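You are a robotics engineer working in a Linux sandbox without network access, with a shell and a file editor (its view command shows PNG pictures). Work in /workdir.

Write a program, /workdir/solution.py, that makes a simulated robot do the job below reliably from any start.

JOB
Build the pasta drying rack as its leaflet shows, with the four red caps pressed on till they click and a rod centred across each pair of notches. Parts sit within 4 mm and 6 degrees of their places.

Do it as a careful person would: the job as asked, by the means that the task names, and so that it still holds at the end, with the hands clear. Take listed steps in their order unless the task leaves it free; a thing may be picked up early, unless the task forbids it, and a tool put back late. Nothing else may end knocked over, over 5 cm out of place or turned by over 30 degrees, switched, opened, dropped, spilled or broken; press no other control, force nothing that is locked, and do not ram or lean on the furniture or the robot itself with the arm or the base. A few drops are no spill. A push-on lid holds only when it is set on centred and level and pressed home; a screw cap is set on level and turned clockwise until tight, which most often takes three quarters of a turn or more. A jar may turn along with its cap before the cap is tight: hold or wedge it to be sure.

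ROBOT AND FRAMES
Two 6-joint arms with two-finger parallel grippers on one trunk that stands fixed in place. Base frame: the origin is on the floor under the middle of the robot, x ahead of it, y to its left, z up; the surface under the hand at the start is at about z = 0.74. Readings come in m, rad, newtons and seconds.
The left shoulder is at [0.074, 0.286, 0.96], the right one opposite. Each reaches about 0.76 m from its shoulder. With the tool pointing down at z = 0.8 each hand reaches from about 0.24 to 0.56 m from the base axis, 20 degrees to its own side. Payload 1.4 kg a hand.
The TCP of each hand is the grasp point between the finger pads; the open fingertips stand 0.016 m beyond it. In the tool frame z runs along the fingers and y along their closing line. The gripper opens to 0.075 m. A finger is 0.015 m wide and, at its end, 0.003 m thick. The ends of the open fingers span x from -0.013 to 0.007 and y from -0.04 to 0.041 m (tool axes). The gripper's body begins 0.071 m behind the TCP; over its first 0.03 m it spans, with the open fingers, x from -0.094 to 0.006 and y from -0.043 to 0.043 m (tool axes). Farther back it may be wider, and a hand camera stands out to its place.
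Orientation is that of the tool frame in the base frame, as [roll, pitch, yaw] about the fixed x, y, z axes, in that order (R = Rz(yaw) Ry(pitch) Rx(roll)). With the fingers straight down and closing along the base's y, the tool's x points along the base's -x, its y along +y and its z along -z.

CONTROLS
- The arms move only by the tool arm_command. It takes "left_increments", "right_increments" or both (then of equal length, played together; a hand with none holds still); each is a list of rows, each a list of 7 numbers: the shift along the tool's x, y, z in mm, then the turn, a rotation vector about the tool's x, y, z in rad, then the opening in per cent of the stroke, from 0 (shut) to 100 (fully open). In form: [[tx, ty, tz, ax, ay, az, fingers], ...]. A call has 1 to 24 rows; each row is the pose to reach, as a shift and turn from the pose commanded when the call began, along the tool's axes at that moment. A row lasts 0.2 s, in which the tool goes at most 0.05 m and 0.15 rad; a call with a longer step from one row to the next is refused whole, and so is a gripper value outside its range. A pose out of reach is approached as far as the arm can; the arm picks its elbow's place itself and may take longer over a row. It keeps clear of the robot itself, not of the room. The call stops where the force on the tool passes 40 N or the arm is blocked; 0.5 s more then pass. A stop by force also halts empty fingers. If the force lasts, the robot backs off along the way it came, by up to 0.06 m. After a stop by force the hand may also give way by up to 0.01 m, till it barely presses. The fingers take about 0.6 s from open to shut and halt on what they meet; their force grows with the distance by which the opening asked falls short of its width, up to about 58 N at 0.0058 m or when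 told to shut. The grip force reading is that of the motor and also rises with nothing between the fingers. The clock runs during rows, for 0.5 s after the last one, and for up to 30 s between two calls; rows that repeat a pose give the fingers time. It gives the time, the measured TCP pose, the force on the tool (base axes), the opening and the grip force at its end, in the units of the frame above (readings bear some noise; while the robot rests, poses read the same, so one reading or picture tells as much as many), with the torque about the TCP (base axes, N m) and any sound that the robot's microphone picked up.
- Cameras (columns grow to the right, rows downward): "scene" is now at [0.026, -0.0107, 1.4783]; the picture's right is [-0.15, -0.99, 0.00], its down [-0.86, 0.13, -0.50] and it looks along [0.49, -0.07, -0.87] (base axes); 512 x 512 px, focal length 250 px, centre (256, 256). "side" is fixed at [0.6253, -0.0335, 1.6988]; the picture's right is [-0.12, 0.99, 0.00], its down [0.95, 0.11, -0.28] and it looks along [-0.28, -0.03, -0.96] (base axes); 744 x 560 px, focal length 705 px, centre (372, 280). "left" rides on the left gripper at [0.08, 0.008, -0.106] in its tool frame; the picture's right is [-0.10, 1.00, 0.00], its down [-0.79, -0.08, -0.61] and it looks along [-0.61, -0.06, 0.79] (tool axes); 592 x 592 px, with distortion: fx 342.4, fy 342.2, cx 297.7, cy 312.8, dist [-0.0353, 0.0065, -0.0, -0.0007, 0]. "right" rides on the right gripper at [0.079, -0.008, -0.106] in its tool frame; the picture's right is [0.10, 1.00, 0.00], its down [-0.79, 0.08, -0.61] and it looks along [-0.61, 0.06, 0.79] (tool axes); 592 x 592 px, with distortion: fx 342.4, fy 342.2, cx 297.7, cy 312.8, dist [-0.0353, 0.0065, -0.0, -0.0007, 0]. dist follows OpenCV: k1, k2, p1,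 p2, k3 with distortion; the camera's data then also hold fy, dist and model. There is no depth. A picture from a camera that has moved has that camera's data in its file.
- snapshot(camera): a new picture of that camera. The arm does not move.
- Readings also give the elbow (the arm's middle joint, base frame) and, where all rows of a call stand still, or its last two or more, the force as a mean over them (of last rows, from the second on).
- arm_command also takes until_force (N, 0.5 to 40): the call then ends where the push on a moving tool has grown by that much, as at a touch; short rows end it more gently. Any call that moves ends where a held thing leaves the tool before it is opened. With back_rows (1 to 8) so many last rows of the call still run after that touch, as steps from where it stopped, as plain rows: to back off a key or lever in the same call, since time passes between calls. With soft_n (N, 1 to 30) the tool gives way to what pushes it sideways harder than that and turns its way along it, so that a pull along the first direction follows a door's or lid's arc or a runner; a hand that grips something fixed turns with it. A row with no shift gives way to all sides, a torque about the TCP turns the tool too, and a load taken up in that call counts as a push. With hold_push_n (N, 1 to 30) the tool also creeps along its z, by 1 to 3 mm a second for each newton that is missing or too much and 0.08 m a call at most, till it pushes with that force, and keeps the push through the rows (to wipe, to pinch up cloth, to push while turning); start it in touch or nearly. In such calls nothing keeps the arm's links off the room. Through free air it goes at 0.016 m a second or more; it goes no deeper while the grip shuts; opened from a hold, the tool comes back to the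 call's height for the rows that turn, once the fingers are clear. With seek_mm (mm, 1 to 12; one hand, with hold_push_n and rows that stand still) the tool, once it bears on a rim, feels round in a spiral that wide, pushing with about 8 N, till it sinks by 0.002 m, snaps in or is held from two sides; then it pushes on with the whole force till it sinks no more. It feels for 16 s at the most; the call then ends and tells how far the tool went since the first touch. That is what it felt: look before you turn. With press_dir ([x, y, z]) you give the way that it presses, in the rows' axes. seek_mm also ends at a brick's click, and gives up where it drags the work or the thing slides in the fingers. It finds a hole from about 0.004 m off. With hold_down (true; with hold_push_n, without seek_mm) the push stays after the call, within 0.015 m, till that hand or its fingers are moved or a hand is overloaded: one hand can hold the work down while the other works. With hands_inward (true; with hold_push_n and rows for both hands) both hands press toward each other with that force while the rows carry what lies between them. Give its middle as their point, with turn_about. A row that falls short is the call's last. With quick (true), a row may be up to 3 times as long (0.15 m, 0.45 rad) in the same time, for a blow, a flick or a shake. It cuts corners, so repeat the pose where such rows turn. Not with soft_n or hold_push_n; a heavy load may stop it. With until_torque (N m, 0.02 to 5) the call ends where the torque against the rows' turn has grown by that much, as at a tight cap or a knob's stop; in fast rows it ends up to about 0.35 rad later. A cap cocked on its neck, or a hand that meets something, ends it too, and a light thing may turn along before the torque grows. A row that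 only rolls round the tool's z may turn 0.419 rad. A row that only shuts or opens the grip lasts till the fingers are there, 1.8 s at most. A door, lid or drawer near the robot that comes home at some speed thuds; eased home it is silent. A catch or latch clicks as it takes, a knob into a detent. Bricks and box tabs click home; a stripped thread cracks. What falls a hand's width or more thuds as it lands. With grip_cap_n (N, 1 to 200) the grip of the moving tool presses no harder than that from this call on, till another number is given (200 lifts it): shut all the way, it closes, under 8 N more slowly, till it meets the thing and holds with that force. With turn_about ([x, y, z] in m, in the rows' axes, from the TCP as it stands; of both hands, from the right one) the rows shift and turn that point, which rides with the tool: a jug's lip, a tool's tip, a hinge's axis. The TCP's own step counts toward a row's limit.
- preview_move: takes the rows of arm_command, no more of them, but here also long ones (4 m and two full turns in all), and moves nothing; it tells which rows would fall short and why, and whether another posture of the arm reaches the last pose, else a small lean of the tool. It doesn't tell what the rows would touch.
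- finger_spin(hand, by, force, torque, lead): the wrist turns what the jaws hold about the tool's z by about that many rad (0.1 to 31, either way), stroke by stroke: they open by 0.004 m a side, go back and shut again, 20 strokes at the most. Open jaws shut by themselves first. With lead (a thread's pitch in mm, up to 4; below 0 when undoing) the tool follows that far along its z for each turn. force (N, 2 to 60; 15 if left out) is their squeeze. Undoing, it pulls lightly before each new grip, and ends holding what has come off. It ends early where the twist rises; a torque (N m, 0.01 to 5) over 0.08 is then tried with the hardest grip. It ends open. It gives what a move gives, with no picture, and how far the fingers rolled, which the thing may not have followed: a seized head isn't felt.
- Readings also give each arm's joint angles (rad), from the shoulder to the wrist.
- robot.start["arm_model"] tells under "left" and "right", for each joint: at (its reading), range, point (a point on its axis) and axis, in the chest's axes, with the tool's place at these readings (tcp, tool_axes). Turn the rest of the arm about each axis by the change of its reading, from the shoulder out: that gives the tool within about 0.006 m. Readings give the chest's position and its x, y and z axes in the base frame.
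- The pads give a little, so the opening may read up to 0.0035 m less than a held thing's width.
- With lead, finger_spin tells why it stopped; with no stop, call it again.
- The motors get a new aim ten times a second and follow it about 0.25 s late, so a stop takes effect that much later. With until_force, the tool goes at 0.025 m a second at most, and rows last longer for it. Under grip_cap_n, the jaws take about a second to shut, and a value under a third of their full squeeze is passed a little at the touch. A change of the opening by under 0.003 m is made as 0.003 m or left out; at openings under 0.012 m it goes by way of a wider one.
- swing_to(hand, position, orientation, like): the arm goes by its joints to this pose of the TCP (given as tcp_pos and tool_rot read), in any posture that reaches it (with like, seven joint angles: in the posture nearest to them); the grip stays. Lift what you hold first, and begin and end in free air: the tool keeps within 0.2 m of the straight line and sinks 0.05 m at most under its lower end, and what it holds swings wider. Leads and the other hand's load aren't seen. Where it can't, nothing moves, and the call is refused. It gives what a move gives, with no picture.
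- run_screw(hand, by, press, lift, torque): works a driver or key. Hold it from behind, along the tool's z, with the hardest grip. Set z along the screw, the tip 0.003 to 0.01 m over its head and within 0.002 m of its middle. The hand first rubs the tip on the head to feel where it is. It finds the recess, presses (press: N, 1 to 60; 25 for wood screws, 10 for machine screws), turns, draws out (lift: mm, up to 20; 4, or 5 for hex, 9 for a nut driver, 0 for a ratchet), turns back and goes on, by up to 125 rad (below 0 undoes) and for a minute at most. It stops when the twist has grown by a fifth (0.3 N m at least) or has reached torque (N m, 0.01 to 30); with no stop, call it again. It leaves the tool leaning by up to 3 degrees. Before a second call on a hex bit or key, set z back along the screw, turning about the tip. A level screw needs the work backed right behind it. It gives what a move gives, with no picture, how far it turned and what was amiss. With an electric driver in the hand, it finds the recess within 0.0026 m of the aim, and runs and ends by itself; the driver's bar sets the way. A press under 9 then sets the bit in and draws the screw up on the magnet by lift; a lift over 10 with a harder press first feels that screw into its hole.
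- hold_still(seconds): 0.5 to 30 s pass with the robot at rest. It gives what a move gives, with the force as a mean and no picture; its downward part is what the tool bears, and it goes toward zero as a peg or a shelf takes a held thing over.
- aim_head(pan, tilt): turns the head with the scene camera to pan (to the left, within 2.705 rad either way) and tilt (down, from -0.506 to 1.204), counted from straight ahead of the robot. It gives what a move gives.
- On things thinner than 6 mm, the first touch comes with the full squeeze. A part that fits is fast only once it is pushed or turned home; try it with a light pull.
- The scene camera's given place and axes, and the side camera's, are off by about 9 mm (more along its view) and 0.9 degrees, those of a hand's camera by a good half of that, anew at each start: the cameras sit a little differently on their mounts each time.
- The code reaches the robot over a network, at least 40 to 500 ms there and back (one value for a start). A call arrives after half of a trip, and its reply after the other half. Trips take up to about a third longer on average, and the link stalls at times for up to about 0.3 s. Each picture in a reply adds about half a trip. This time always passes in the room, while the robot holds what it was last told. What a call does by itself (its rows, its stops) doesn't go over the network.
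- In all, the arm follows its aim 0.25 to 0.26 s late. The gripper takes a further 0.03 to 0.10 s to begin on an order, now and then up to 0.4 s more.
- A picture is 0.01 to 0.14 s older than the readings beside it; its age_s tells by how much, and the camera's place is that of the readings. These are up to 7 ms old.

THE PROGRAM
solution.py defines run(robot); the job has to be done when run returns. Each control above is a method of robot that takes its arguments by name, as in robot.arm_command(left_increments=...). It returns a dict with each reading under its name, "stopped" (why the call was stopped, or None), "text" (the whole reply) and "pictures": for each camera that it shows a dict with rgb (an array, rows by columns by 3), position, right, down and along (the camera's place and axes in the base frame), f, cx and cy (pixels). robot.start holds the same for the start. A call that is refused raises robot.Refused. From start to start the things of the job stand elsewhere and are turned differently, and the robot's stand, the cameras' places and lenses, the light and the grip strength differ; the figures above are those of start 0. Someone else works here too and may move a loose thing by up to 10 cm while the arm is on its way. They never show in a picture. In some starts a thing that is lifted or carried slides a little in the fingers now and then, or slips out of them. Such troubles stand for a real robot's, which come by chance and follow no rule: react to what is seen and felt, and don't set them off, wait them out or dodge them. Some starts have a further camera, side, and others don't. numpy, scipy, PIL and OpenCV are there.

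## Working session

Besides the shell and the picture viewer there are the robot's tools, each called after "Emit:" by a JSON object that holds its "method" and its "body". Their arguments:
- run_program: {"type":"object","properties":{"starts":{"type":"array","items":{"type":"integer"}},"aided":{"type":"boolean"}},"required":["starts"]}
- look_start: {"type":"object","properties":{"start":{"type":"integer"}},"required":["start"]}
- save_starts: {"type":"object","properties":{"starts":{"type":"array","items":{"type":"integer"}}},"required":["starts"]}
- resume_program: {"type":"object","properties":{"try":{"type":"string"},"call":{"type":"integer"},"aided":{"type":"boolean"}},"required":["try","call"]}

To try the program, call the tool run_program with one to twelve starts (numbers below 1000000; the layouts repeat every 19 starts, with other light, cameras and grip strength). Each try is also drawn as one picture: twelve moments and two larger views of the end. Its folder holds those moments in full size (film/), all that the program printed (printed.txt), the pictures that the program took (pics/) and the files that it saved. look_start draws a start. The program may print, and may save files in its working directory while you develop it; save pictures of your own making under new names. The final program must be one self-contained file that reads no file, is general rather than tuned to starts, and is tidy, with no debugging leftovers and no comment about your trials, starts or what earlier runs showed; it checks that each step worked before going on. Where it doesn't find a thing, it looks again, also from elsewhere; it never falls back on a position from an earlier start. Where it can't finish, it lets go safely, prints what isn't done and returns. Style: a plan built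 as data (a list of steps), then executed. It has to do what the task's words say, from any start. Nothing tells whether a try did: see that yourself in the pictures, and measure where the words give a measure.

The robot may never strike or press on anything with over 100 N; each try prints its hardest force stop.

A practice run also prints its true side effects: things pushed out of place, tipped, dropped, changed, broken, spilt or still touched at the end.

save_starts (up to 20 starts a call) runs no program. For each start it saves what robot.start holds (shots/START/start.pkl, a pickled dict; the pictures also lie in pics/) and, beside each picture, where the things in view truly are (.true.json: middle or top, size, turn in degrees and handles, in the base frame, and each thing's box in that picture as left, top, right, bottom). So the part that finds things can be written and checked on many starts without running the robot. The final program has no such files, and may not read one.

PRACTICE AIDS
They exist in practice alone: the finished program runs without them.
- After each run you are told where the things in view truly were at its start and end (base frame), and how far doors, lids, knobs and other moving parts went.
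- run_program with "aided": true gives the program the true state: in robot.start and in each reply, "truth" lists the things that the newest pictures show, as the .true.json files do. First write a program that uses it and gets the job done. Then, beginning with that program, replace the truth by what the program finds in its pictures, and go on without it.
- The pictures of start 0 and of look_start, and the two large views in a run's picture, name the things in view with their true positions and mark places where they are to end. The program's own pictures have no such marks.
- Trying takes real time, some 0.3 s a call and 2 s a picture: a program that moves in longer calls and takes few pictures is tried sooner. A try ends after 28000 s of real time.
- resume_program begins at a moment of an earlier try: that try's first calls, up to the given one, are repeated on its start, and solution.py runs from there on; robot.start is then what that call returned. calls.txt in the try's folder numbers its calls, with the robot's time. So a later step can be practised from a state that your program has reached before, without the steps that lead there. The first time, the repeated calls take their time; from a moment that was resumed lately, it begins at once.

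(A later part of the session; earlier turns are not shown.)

```bash
cd /workdir; mkdir -p tmp; cat > tmp/lay.py <<'E'
import json,glob,pickle
import numpy as np
for s in range(19):
    th={}
    for f in glob.glob(f'shots/{s}/pics/*.true.json'):
        for t in json.load(open(f))['things']:
            th[(t['name'],tuple(t['centre']))]=t
    st=pickle.load(open(f'shots/{s}/start.pkl','rb'))
    print('==',s,list(st['pictures']),st['left_tcp_pos'],st['right_tcp_pos'],st['chest position'],st['head pan, tilt'])
    for n in sorted(set(k[0] for k in th)):
        L=[t for k,t in th.items() if k[0]==n]
        print('  ',n,len(L),L[0]['size'],[(*t['centre'],t['yaw']) for t in L])
E
python3 tmp/lay.py
python3 -c "
from PIL import Image
for c in ['side','scene']:
  im=Image.open(f'shots/0/pics/000_{c}.png'); im.resize((im.width*2,im.height*2),Image.LANCZOS).save(f'tmp/{c}0.png')
"
```

```text
== 0 ['scene', 'right', 'left', 'side'] [0.2714, 0.0468, 0.9815] [0.3518, -0.2802, 0.9812] [-0.0001, 0.0, 0.9598] [-0.147, 1.049]
   drying rod 6 [0.012, 0.19, 0.012] [(0.418, 0.234, 0.758, -95.0), (0.416, 0.207, 0.758, -95.0), (0.413, 0.18, 0.758, -95.0), (0.411, 0.153, 0.758, -95.0), (0.409, 0.126, 0.758, -95.0), (0.406, 0.099, 0.758, -95.0)]
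   notched rail 2 [0.244, 0.02, 0.022] [(0.352, -0.084, 0.751, -91.0), (0.258, -0.04, 0.751, -77.0)]
   post cap 3 [0.022, 0.022, 0.021] [(0.233, -0.236, 0.75, 161.0), (0.282, -0.227, 0.75, 61.0), (0.249, -0.303, 0.75, 89.0)]
   rack base 1 [0.256, 0.14, 0.028] [(0.454, -0.064, 0.754, -90.0)]
   rack post 4 [0.018, 0.018, 0.205] [(0.373, -0.328, 0.848, -80.0), (0.424, -0.318, 0.848, -80.0), (0.475, -0.309, 0.848, -80.0), (0.526, -0.299, 0.848, -80.0)]
== 1 ['scene', 'right', 'left', 'side'] [0.2695, 0.0546, 0.9811] [0.3596, -0.217, 0.9818] [0.0, -0.0, 0.9601] [-0.047, 1.033]
   drying rod 6 [0.012, 0.19, 0.012] [(0.339, 0.228, 0.758, -84.0), (0.342, 0.201, 0.758, -84.0), (0.345, 0.175, 0.758, -84.0), (0.347, 0.148, 0.758, -84.0), (0.35, 0.121, 0.758, -84.0), (0.353, 0.094, 0.758, -84.0)]
   notched rail 2 [0.244, 0.02, 0.022] [(0.364, -0.095, 0.751, -87.0), (0.3, -0.078, 0.751, -93.0)]
   post cap 3 [0.022, 0.022, 0.021] [(0.655, -0.306, 0.75, 180.0), (0.277, -0.255, 0.75, -63.0), (0.308, -0.31, 0.75, -79.0)]
   rack base 1 [0.256, 0.14, 0.028] [(0.503, -0.074, 0.754, -93.0)]
   rack post 4 [0.018, 0.018, 0.205] [(0.398, -0.263, 0.848, -98.0), (0.449, -0.27, 0.848, -98.0), (0.501, -0.277, 0.848, -98.0), (0.552, -0.285, 0.848, -98.0)]
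== 2 ['scene', 'right', 'left', 'side'] [0.2819, 0.433, 1.011] [0.296, -0.1559, 0.9811] [-0.0, -0.0, 0.96] [-0.11, 1.054]
   drying rod 6 [0.012, 0.19, 0.012] [(0.464, 0.227, 0.758, -92.0), (0.463, 0.2, 0.758, -92.0), (0.463, 0.173, 0.758, -92.0), (0.462, 0.146, 0.758, -92.0), (0.461, 0.119, 0.758, -92.0), (0.46, 0.092, 0.758, -92.0)]
   notched rail 2 [0.244, 0.02, 0.022] [(0.352, -0.069, 0.751, -94.0), (0.268, 0.017, 0.751, 74.0)]
   post cap 3 [0.022, 0.022, 0.021] [(0.266, -0.285, 0.75, 94.0), (0.632, -0.187, 0.75, 74.0), (0.376, -0.292, 0.75, 168.0)]
   rack base 1 [0.256, 0.14, 0.028] [(0.466, -0.072, 0.754, -90.0)]
   rack post 4 [0.018, 0.018, 0.205] [(0.437, -0.259, 0.848, -84.0), (0.488, -0.254, 0.848, -84.0), (0.54, -0.248, 0.848, -84.0), (0.592, -0.243, 0.848, -84.0)]
== 3 ['scene', 'right', 'left', 'side'] [0.2691, 0.4596, 0.9794] [0.2974, -0.1505, 0.9812] [0.0, -0.0001, 0.9599] [0.037, 1.026]
   drying rod 6 [0.012, 0.19, 0.012] [(0.485, 0.284, 0.758, -89.0), (0.485, 0.257, 0.758, -89.0), (0.485, 0.23, 0.758, -89.0), (0.485, 0.203, 0.758, -89.0), (0.486, 0.176, 0.758, -89.0), (0.486, 0.149, 0.758, -89.0)]
   notched rail 2 [0.244, 0.02, 0.022] [(0.337, -0.03, 0.751, -91.0), (0.272, -0.068, 0.751, -86.0)]
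   post cap 3 [0.022, 0.022, 0.021] [(0.323, -0.218, 0.75, -2.0), (0.405, -0.304, 0.75, 142.0), (0.603, -0.131, 0.75, 162.0)]
   rack base 1 [0.256, 0.14, 0.028] [(0.474, -0.029, 0.754, -101.0)]
   rack post 4 [0.018, 0.018, 0.205] [(0.402, -0.215, 0.848, -92.0), (0.453, -0.217, 0.848, -92.0), (0.505, -0.219, 0.848, -92.0), (0.557, -0.221, 0.848, -92.0)]
== 4 ['scene', 'right', 'left', 'side'] [0.2861, 0.4307, 1.0006] [0.2889, -0.1668, 0.9808] [-0.0, 0.0, 0.9601] [-0.099, 1.042]
   drying rod 6 [0.012, 0.19, 0.012] [(0.48, 0.227, 0.758, -83.0), (0.483, 0.2, 0.758, -83.0), (0.487, 0.173, 0.758, -83.0), (0.49, 0.146, 0.758, -83.0), (0.493, 0.119, 0.758, -83.0), (0.496, 0.093, 0.758, -83.0)]
   notched rail 2 [0.244, 0.02, 0.022] [(0.348, -0.081, 0.751, -89.0), (0.245, -0.03, 0.751, -94.0)]
   post cap 3 [0.022, 0.022, 0.021] [(0.314, -0.272, 0.75, -163.0), (0.237, -0.231, 0.75, -109.0), (0.601, -0.312, 0.75, 142.0)]
   rack base 1 [0.256, 0.14, 0.028] [(0.458, -0.073, 0.754, -91.0)]
   rack post 4 [0.018, 0.018, 0.205] [(0.388, -0.288, 0.848, -87.0), (0.44, -0.286, 0.848, -87.0), (0.492, -0.283, 0.848, -87.0), (0.544, -0.28, 0.848, -87.0)]
== 5 ['scene', 'right', 'left', 'side'] [0.2618, 0.0758, 0.9816] [0.2554, -0.4753, 0.9796] [-0.0, -0.0001, 0.96] [0.0, 1.065]
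   drying rod 6 [0.012, 0.19, 0.012] [(0.458, 0.283, 0.758, -90.0), (0.458, 0.256, 0.758, -90.0), (0.458, 0.229, 0.758, -90.0), (0.458, 0.202, 0.758, -90.0), (0.458, 0.175, 0.758, -90.0), (0.458, 0.148, 0.758, -90.0)]
   notched rail 2 [0.244, 0.02, 0.022] [(0.343, -0.018, 0.751, -92.0), (0.279, 0.026, 0.751, -96.0)]
   post cap 3 [0.022, 0.022, 0.021] [(0.242, -0.251, 0.75, -93.0), (0.458, -0.276, 0.75, 176.0), (0.536, -0.298, 0.75, -6.0)]
   rack base 1 [0.256, 0.14, 0.028] [(0.472, -0.034, 0.754, -95.0)]
   rack post 4 [0.018, 0.018, 0.205] [(0.374, -0.21, 0.848, -94.0), (0.426, -0.214, 0.848, -94.0), (0.478, -0.218, 0.848, -94.0), (0.53, -0.222, 0.848, -94.0)]
== 6 ['scene', 'right', 'left', 'side'] [0.2892, 0.4232, 0.9781] [0.2315, -0.4991, 0.9801] [-0.0002, -0.0001, 0.9598] [0.0, 1.089]
   drying rod 6 [0.012, 0.19, 0.012] [(0.43, 0.225, 0.758, -102.0), (0.424, 0.199, 0.758, -102.0), (0.418, 0.172, 0.758, -102.0), (0.413, 0.146, 0.758, -102.0), (0.407, 0.12, 0.758, -102.0), (0.401, 0.093, 0.758, -102.0)]
   notched rail 2 [0.244, 0.02, 0.022] [(0.358, -0.086, 0.751, -95.0), (0.284, -0.082, 0.751, -93.0)]
   post cap 3 [0.022, 0.022, 0.021] [(0.4, -0.335, 0.75, -117.0), (0.597, -0.351, 0.75, 26.0), (0.608, -0.309, 0.75, 174.0)]
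   rack base 1 [0.256, 0.14, 0.028] [(0.469, -0.091, 0.754, -91.0)]
   rack post 4 [0.018, 0.018, 0.205] [(0.393, -0.269, 0.848, -90.0), (0.445, -0.269, 0.848, -90.0), (0.497, -0.269, 0.848, -90.0), (0.549, -0.27, 0.848, -90.0)]
== 7 ['scene', 'right', 'left', 'side'] [0.32, 0.1056, 0.9811] [0.318, -0.2322, 1.0137] [-0.0, -0.0, 0.9601] [-0.185, 1.089]
   drying rod 6 [0.012, 0.19, 0.012] [(0.414, 0.219, 0.758, -85.0), (0.416, 0.192, 0.758, -85.0), (0.419, 0.165, 0.758, -85.0), (0.421, 0.139, 0.758, -85.0), (0.424, 0.112, 0.758, -85.0), (0.427, 0.085, 0.758, -85.0)]
   notched rail 2 [0.244, 0.02, 0.022] [(0.293, -0.054, 0.751, -88.0), (0.23, 0.005, 0.751, -92.0)]
   post cap 3 [0.022, 0.022, 0.021] [(0.534, -0.227, 0.75, 89.0), (0.633, -0.308, 0.75, -131.0), (0.489, -0.29, 0.75, -19.0)]
   rack base 1 [0.256, 0.14, 0.028] [(0.406, -0.087, 0.754, -89.0)]
   rack post 4 [0.018, 0.018, 0.205] [(0.275, -0.28, 0.848, -84.0), (0.327, -0.274, 0.848, -84.0), (0.379, -0.269, 0.848, -84.0), (0.431, -0.263, 0.848, -84.0)]
== 8 ['scene', 'right', 'left', 'side'] [0.2923, 0.4079, 0.9791] [0.3267, -0.263, 0.981] [0.0001, 0.0001, 0.96] [-0.202, 1.035]
   drying rod 6 [0.012, 0.19, 0.012] [(0.489, 0.176, 0.758, -79.0), (0.495, 0.15, 0.758, -79.0), (0.5, 0.123, 0.758, -79.0), (0.505, 0.097, 0.758, -79.0), (0.51, 0.07, 0.758, -79.0), (0.516, 0.044, 0.758, -79.0)]
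   notched rail 2 [0.244, 0.02, 0.022] [(0.405, -0.13, 0.751, -90.0), (0.332, -0.081, 0.751, -101.0)]
   post cap 3 [0.022, 0.022, 0.021] [(0.332, -0.33, 0.75, 142.0), (0.379, -0.302, 0.75, 4.0), (0.589, -0.382, 0.75, 50.0)]
   rack base 1 [0.256, 0.14, 0.028] [(0.507, -0.14, 0.754, -87.0)]
   rack post 4 [0.018, 0.018, 0.205] [(0.432, -0.315, 0.848, -90.0), (0.484, -0.315, 0.848, -90.0), (0.536, -0.315, 0.848, -90.0), (0.588, -0.315, 0.848, -90.0)]
== 9 ['scene', 'right', 'left', 'side'] [0.2715, 0.4523, 0.9792] [0.2534, -0.4763, 0.9788] [-0.0, -0.0, 0.9599] [-0.009, 1.093]
   drying rod 6 [0.012, 0.19, 0.012] [(0.526, 0.276, 0.758, -102.0), (0.521, 0.25, 0.758, -102.0), (0.515, 0.224, 0.758, -102.0), (0.51, 0.197, 0.758, -102.0), (0.504, 0.171, 0.758, -102.0), (0.498, 0.144, 0.758, -102.0)]
   notched rail 2 [0.244, 0.02, 0.022] [(0.346, -0.032, 0.751, -95.0), (0.277, -0.026, 0.751, -87.0)]
   post cap 3 [0.022, 0.022, 0.021] [(0.381, -0.26, 0.75, 171.0), (0.597, -0.269, 0.75, -101.0), (0.458, -0.273, 0.75, 148.0)]
   rack base 1 [0.256, 0.14, 0.028] [(0.455, -0.028, 0.754, -91.0)]
   rack post 4 [0.018, 0.018, 0.205] [(0.4, -0.2, 0.848, -91.0), (0.452, -0.201, 0.848, -91.0), (0.504, -0.202, 0.848, -91.0), (0.556, -0.203, 0.848, -91.0)]
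== 10 ['scene', 'right', 'left', 'side'] [0.2999, 0.144, 1.0024] [0.3077, -0.1261, 0.981] [0.0002, -0.0002, 0.96] [0.061, 1.119]
   drying rod 6 [0.012, 0.19, 0.012] [(0.409, 0.282, 0.758, -94.0), (0.407, 0.255, 0.758, -94.0), (0.405, 0.228, 0.758, -94.0), (0.402, 0.201, 0.758, -94.0), (0.4, 0.174, 0.758, -94.0), (0.398, 0.147, 0.758, -94.0)]
   notched rail 2 [0.244, 0.02, 0.022] [(0.298, -0.023, 0.751, -87.0), (0.225, -0.023, 0.751, -82.0)]
   post cap 3 [0.022, 0.022, 0.021] [(0.185, -0.222, 0.75, 160.0), (0.323, -0.237, 0.75, -3.0), (0.555, 0.048, 0.75, 77.0)]
   rack base 1 [0.256, 0.14, 0.028] [(0.429, -0.016, 0.754, -89.0)]
   rack post 4 [0.018, 0.018, 0.205] [(0.377, -0.243, 0.848, -80.0), (0.428, -0.234, 0.848, -80.0), (0.479, -0.225, 0.848, -80.0), (0.531, -0.217, 0.848, -80.0)]
== 11 ['scene', 'right', 'left', 'side'] [0.3199, 0.1034, 0.9811] [0.2869, -0.1697, 1.0078] [0.0, -0.0001, 0.9601] [-0.134, 1.072]
   drying rod 6 [0.012, 0.19, 0.012] [(0.48, 0.227, 0.758, -99.0), (0.476, 0.201, 0.758, -99.0), (0.472, 0.174, 0.758, -99.0), (0.468, 0.147, 0.758, -99.0), (0.464, 0.121, 0.758, -99.0), (0.459, 0.094, 0.758, -99.0)]
   notched rail 2 [0.244, 0.02, 0.022] [(0.347, -0.068, 0.751, -93.0), (0.269, 0.002, 0.751, -73.0)]
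   post cap 3 [0.022, 0.022, 0.021] [(0.579, -0.274, 0.75, -132.0), (0.617, -0.344, 0.75, -108.0), (0.241, -0.278, 0.75, -96.0)]
   rack base 1 [0.256, 0.14, 0.028] [(0.474, -0.08, 0.754, -93.0)]
   rack post 4 [0.018, 0.018, 0.205] [(0.335, -0.286, 0.848, -105.0), (0.385, -0.299, 0.848, -105.0), (0.435, -0.312, 0.848, -105.0), (0.486, -0.326, 0.848, -105.0)]
== 12 ['scene', 'right', 'left', 'side'] [0.3176, 0.1025, 0.9826] [0.2525, -0.1096, 1.0195] [-0.0002, -0.0, 0.96] [-0.03, 1.073]
   drying rod 6 [0.012, 0.19, 0.012] [(0.345, 0.291, 0.758, -94.0), (0.343, 0.264, 0.758, -94.0), (0.341, 0.237, 0.758, -94.0), (0.339, 0.21, 0.758, -94.0), (0.337, 0.183, 0.758, -94.0), (0.335, 0.156, 0.758, -94.0)]
   notched rail 2 [0.244, 0.02, 0.022] [(0.318, -0.025, 0.751, -85.0), (0.221, -0.008, 0.751, -80.0)]
   post cap 3 [0.022, 0.022, 0.021] [(0.205, -0.207, 0.75, 5.0), (0.545, -0.051, 0.75, -143.0), (0.305, -0.288, 0.75, 130.0)]
   rack base 1 [0.256, 0.14, 0.028] [(0.432, -0.034, 0.754, -89.0)]
   rack post 4 [0.018, 0.018, 0.205] [(0.37, -0.227, 0.848, -85.0), (0.422, -0.223, 0.848, -85.0), (0.474, -0.219, 0.848, -85.0), (0.526, -0.215, 0.848, -85.0)]
== 13 ['scene', 'right', 'left', 'side'] [0.2708, 0.0508, 0.9819] [0.3109, -0.2428, 1.0314] [0.0, -0.0001, 0.9599] [-0.105, 1.052]
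   drying rod 6 [0.012, 0.19, 0.012] [(0.473, 0.241, 0.758, -88.0), (0.474, 0.214, 0.758, -88.0), (0.475, 0.187, 0.758, -88.0), (0.476, 0.16, 0.758, -88.0), (0.477, 0.133, 0.758, -88.0), (0.478, 0.106, 0.758, -88.0)]
   notched rail 2 [0.244, 0.02, 0.022] [(0.369, -0.048, 0.751, -84.0), (0.256, -0.11, 0.751, -76.0)]
   post cap 3 [0.022, 0.022, 0.021] [(0.675, -0.317, 0.75, 54.0), (0.532, -0.333, 0.75, -170.0), (0.438, -0.35, 0.75, 11.0)]
   rack base 1 [0.256, 0.14, 0.028] [(0.491, -0.08, 0.754, -93.0)]
   rack post 4 [0.018, 0.018, 0.205] [(0.381, -0.273, 0.848, -88.0), (0.433, -0.271, 0.848, -88.0), (0.485, -0.269, 0.848, -88.0), (0.537, -0.267, 0.848, -88.0)]
== 14 ['scene', 'right', 'left', 'side'] [0.2647, 0.0771, 0.9808] [0.25, -0.4758, 1.0088] [0.0, -0.0, 0.96] [0.012, 1.0]
   drying rod 6 [0.012, 0.19, 0.012] [(0.46, 0.278, 0.758, -90.0), (0.46, 0.251, 0.758, -90.0), (0.46, 0.224, 0.758, -90.0), (0.46, 0.197, 0.758, -90.0), (0.46, 0.17, 0.758, -90.0), (0.46, 0.143, 0.758, -90.0)]
   notched rail 2 [0.244, 0.02, 0.022] [(0.355, -0.03, 0.751, -90.0), (0.252, -0.053, 0.751, -88.0)]
   post cap 3 [0.022, 0.022, 0.021] [(0.504, -0.298, 0.75, -55.0), (0.552, -0.263, 0.75, -63.0), (0.281, -0.256, 0.75, -38.0)]
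   rack base 1 [0.256, 0.14, 0.028] [(0.457, -0.018, 0.754, -89.0)]
   rack post 4 [0.018, 0.018, 0.205] [(0.381, -0.202, 0.848, -92.0), (0.433, -0.203, 0.848, -92.0), (0.485, -0.204, 0.848, -92.0), (0.537, -0.206, 0.848, -92.0)]
== 15 ['scene', 'right', 'left', 'side'] [0.2715, 0.0477, 0.9818] [0.2372, -0.4907, 0.9787] [0.0001, -0.0, 0.96] [0.079, 0.955]
   drying rod 6 [0.012, 0.19, 0.012] [(0.456, 0.237, 0.758, -85.0), (0.459, 0.21, 0.758, -85.0), (0.461, 0.183, 0.758, -85.0), (0.463, 0.157, 0.758, -85.0), (0.466, 0.13, 0.758, -85.0), (0.468, 0.103, 0.758, -85.0)]
   notched rail 2 [0.244, 0.02, 0.022] [(0.381, -0.055, 0.751, -90.0), (0.327, -0.029, 0.751, -89.0)]
   post cap 3 [0.022, 0.022, 0.021] [(0.59, -0.106, 0.75, 160.0), (0.553, -0.333, 0.75, 87.0), (0.304, -0.31, 0.75, -21.0)]
   rack base 1 [0.256, 0.14, 0.028] [(0.475, -0.08, 0.754, -90.0)]
   rack post 4 [0.018, 0.018, 0.205] [(0.416, -0.258, 0.848, -91.0), (0.468, -0.259, 0.848, -91.0), (0.52, -0.261, 0.848, -91.0), (0.572, -0.262, 0.848, -91.0)]
== 16 ['scene', 'right', 'left', 'side'] [0.2737, 0.0278, 0.9817] [0.2754, -0.189, 1.0196] [0.0001, 0.0, 0.9598] [-0.201, 1.03]
   drying rod 6 [0.012, 0.19, 0.012] [(0.369, 0.186, 0.758, -79.0), (0.374, 0.16, 0.758, -79.0), (0.38, 0.133, 0.758, -79.0), (0.385, 0.107, 0.758, -79.0), (0.39, 0.08, 0.758, -79.0), (0.395, 0.054, 0.758, -79.0)]
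   notched rail 2 [0.244, 0.02, 0.022] [(0.36, -0.115, 0.751, -95.0), (0.273, -0.131, 0.751, -101.0)]
   post cap 3 [0.022, 0.022, 0.021] [(0.302, -0.39, 0.75, 176.0), (0.61, -0.207, 0.75, 100.0), (0.366, -0.271, 0.75, 163.0)]
   rack base 1 [0.256, 0.14, 0.028] [(0.473, -0.136, 0.754, -89.0)]
   rack post 4 [0.018, 0.018, 0.205] [(0.386, -0.354, 0.848, -91.0), (0.438, -0.355, 0.848, -91.0), (0.49, -0.356, 0.848, -91.0), (0.542, -0.357, 0.848, -91.0)]
== 17 ['scene', 'right', 'left', 'side'] [0.2705, 0.0516, 0.982] [0.3448, -0.2445, 0.9816] [-0.0001, 0.0001, 0.9599] [-0.173, 1.028]
   drying rod 6 [0.012, 0.19, 0.012] [(0.445, 0.242, 0.758, -91.0), (0.444, 0.215, 0.758, -91.0), (0.444, 0.188, 0.758, -91.0), (0.443, 0.161, 0.758, -91.0), (0.442, 0.134, 0.758, -91.0), (0.442, 0.107, 0.758, -91.0)]
   notched rail 2 [0.244, 0.02, 0.022] [(0.355, -0.051, 0.751, -85.0), (0.285, -0.024, 0.751, -86.0)]
   post cap 3 [0.022, 0.022, 0.021] [(0.389, -0.346, 0.75, 66.0), (0.626, -0.215, 0.75, -39.0), (0.664, -0.297, 0.75, 6.0)]
   rack base 1 [0.256, 0.14, 0.028] [(0.489, -0.068, 0.754, -88.0)]
   rack post 4 [0.018, 0.018, 0.205] [(0.371, -0.262, 0.848, -90.0), (0.423, -0.261, 0.848, -90.0), (0.475, -0.261, 0.848, -90.0), (0.527, -0.261, 0.848, -90.0)]
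== 18 ['scene', 'right', 'left', 'side'] [0.278, 0.4427, 0.9797] [0.3381, -0.2056, 0.981] [0.0001, 0.0001, 0.9599] [-0.068, 0.899]
   drying rod 6 [0.012, 0.19, 0.012] [(0.516, 0.228, 0.758, -100.0), (0.511, 0.201, 0.758, -100.0), (0.507, 0.174, 0.758, -100.0), (0.502, 0.148, 0.758, -100.0), (0.497, 0.121, 0.758, -100.0), (0.493, 0.095, 0.758, -100.0)]
   notched rail 2 [0.244, 0.02, 0.022] [(0.367, -0.081, 0.751, -87.0), (0.279, -0.084, 0.751, -86.0)]
   post cap 3 [0.022, 0.022, 0.021] [(0.237, -0.313, 0.75, 158.0), (0.32, -0.341, 0.75, 125.0), (0.602, -0.119, 0.75, 89.0)]
   rack base 1 [0.256, 0.14, 0.028] [(0.506, -0.077, 0.754, -90.0)]
   rack post 4 [0.018, 0.018, 0.205] [(0.367, -0.255, 0.848, -93.0), (0.419, -0.257, 0.848, -93.0), (0.471, -0.26, 0.848, -93.0), (0.523, -0.262, 0.848, -93.0)]
```

View /workdir/tmp/side0.png

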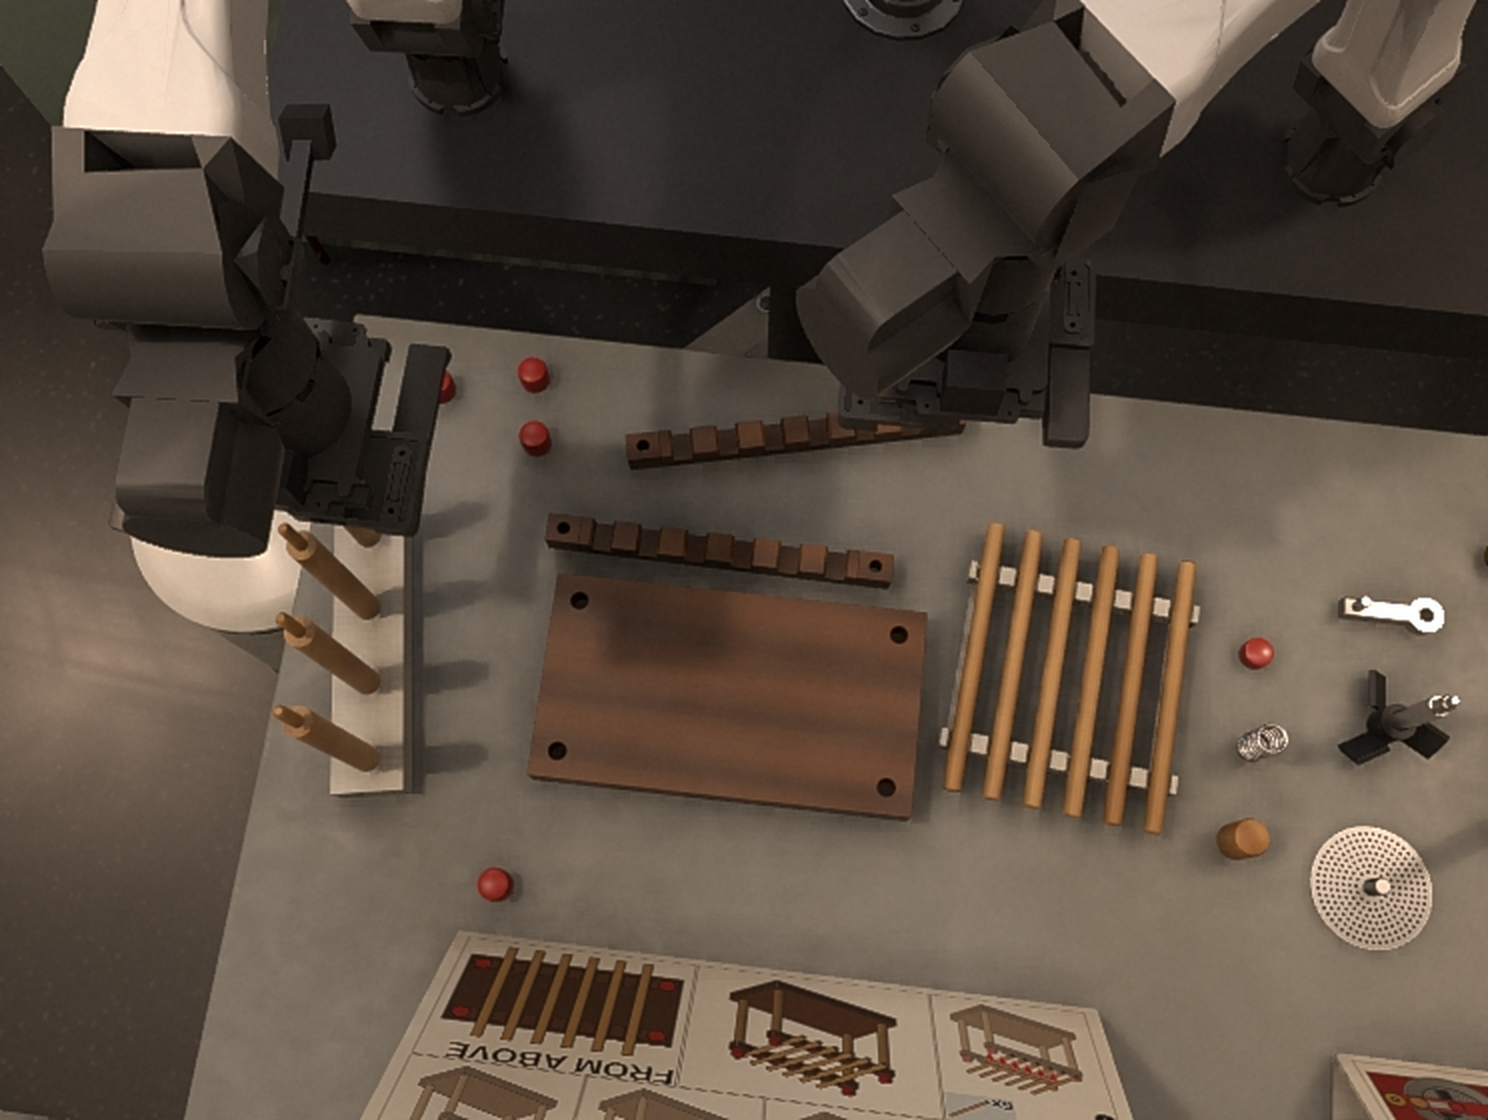

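View /workdir/tmp/scene0.png

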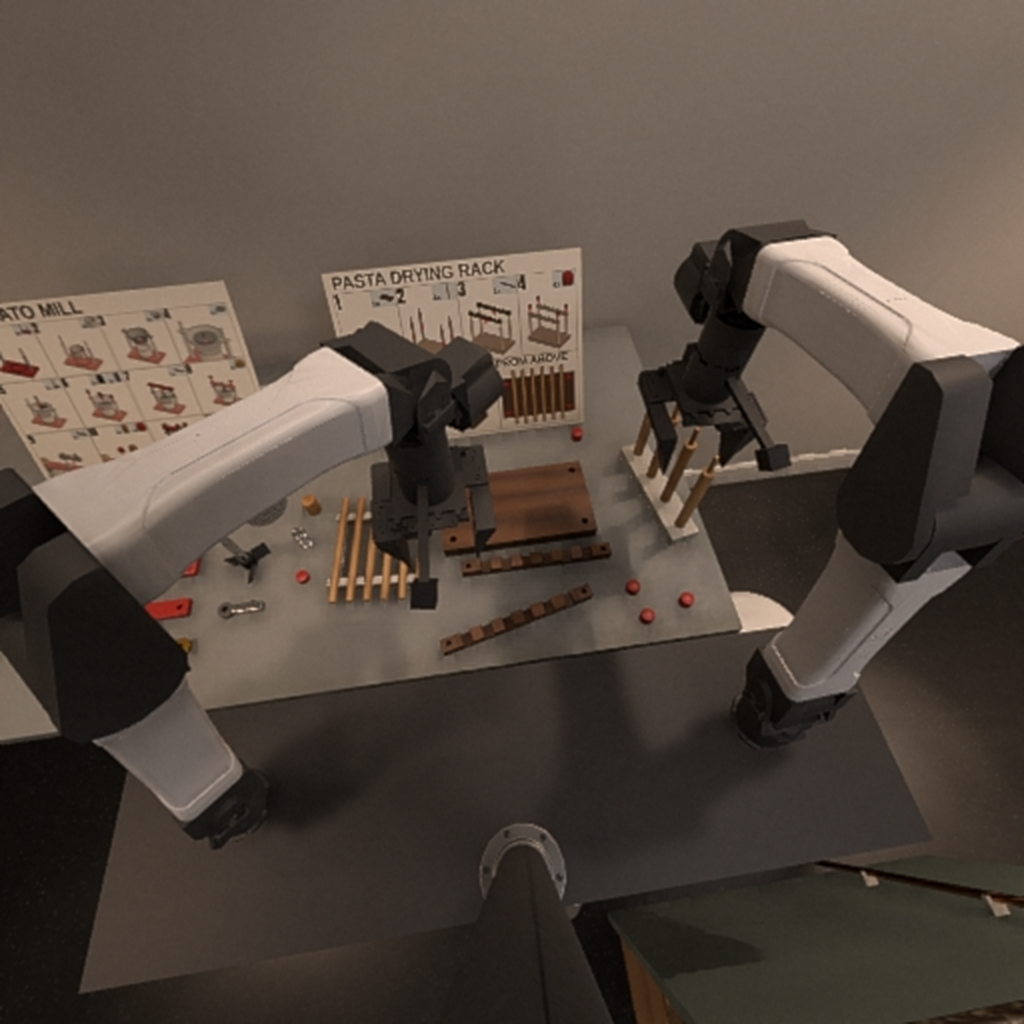

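```bash
cd /workdir; python3 -c "
from PIL import Image
for k,rng in enumerate([range(1,7),range(7,13),range(13,19)]):
  W=Image.new('RGB',(744*3,560*2))
  for i,s in enumerate(rng):
    W.paste(Image.open(f'shots/{s}/pics/000_side.png'),(744*(i%3),560*(i//3)))
  W.save(f'tmp/sides{k}.png')
"
```

```text
(no output)
```

View /workdir/tmp/sides0.png

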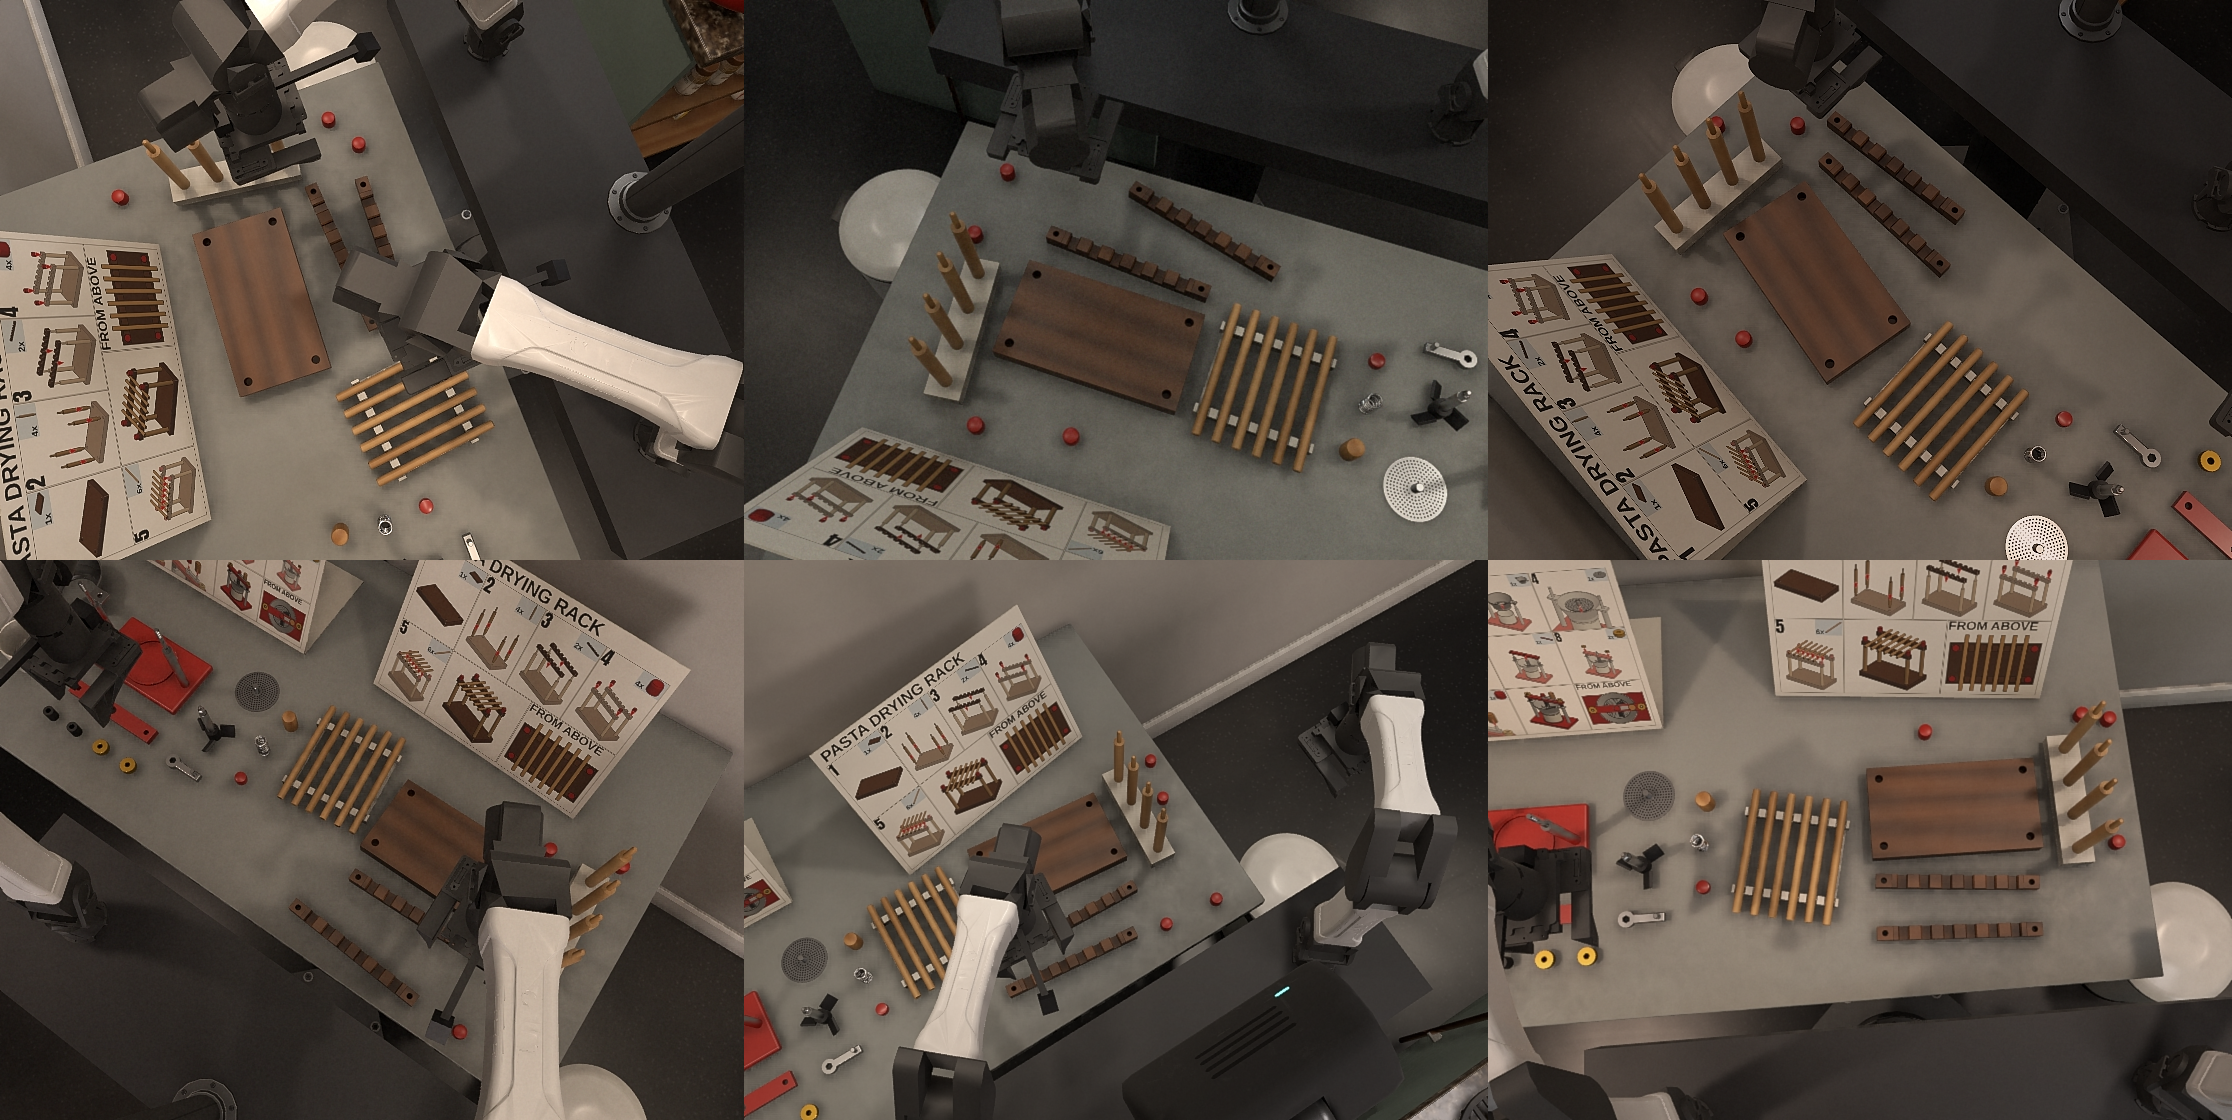

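Emit:
{"method": "look_start", "body": {"start": 9}}

```text
clock: 0.0
left_tcp_pos: [0.2715, 0.4523, 0.9792]
left_tool_rot: [3.131, -0.012, -3.136]
left_force: [-0.1, 0.5, 0.6]
left_torque: [0.03, -0.01, 0.02]
left_opening: 0.0749
left_gripper_force: 0.1
left_joint angles: [-0.529, 0.101, 0.0, 1.724, 1.321, 1.587, -0.524]
left_elbow: [0.1, 0.3239, 1.2232]
right_tcp_pos: [0.2534, -0.4763, 0.9788]
right_tool_rot: [-3.129, -0.005, 3.138]
right_force: [1.0, 0.0, 0.0]
right_torque: [-0.02, 0.02, 0.0]
right_opening: 0.0749
right_gripper_force: 0.1
right_joint angles: [-0.632, 0.087, 0.0, 1.74, 1.311, 1.585, -0.628]
right_elbow: [0.095, -0.3249, 1.223]
chest position: [-0.0, -0.0, 0.9599]
chest axes: [[1.0, 0.0, 0.0], [0.0, 1.0, 0.0], [0.0, 0.0, 1.0]]
head pan, tilt: [-0.009, 1.093]
pictures: runs/002_start9/pics/000_scene.png, runs/002_start9/pics/000_right.png, runs/002_start9/pics/000_left.png, runs/002_start9/pics/000_side.png
```

View /workdir/runs/002_start9/pics/000_side.png

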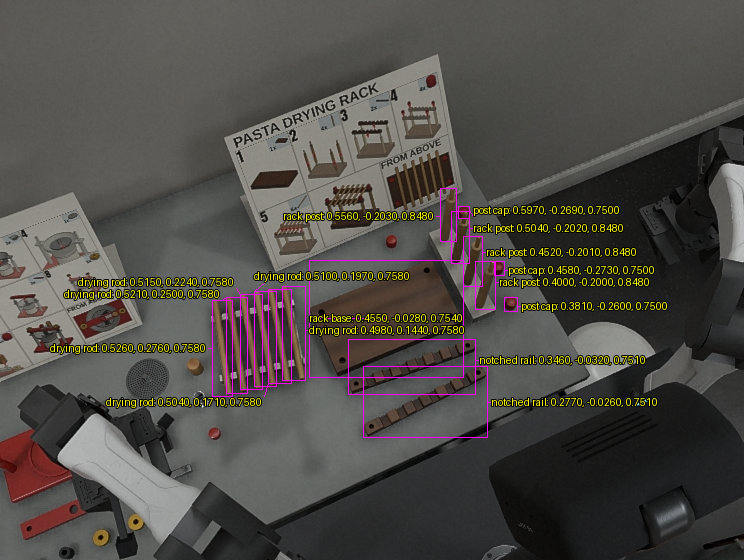

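```bash
cd /workdir; ls -R runs; python3 -c "
from PIL import Image
im=Image.open('shots/4/pics/000_side.png').crop((360,0,710,270)).rotate(30,expand=True,resample=Image.BICUBIC); im=im.resize((im.width*3,im.height*3),Image.LANCZOS); im.save('tmp/leaf.png')
"
```

```text
runs:
002_start9

runs/002_start9:
pics

runs/002_start9/pics:
000_left.json
000_left.png
000_right.json
000_right.png
000_scene.json
000_scene.png
000_side.json
000_side.png
```

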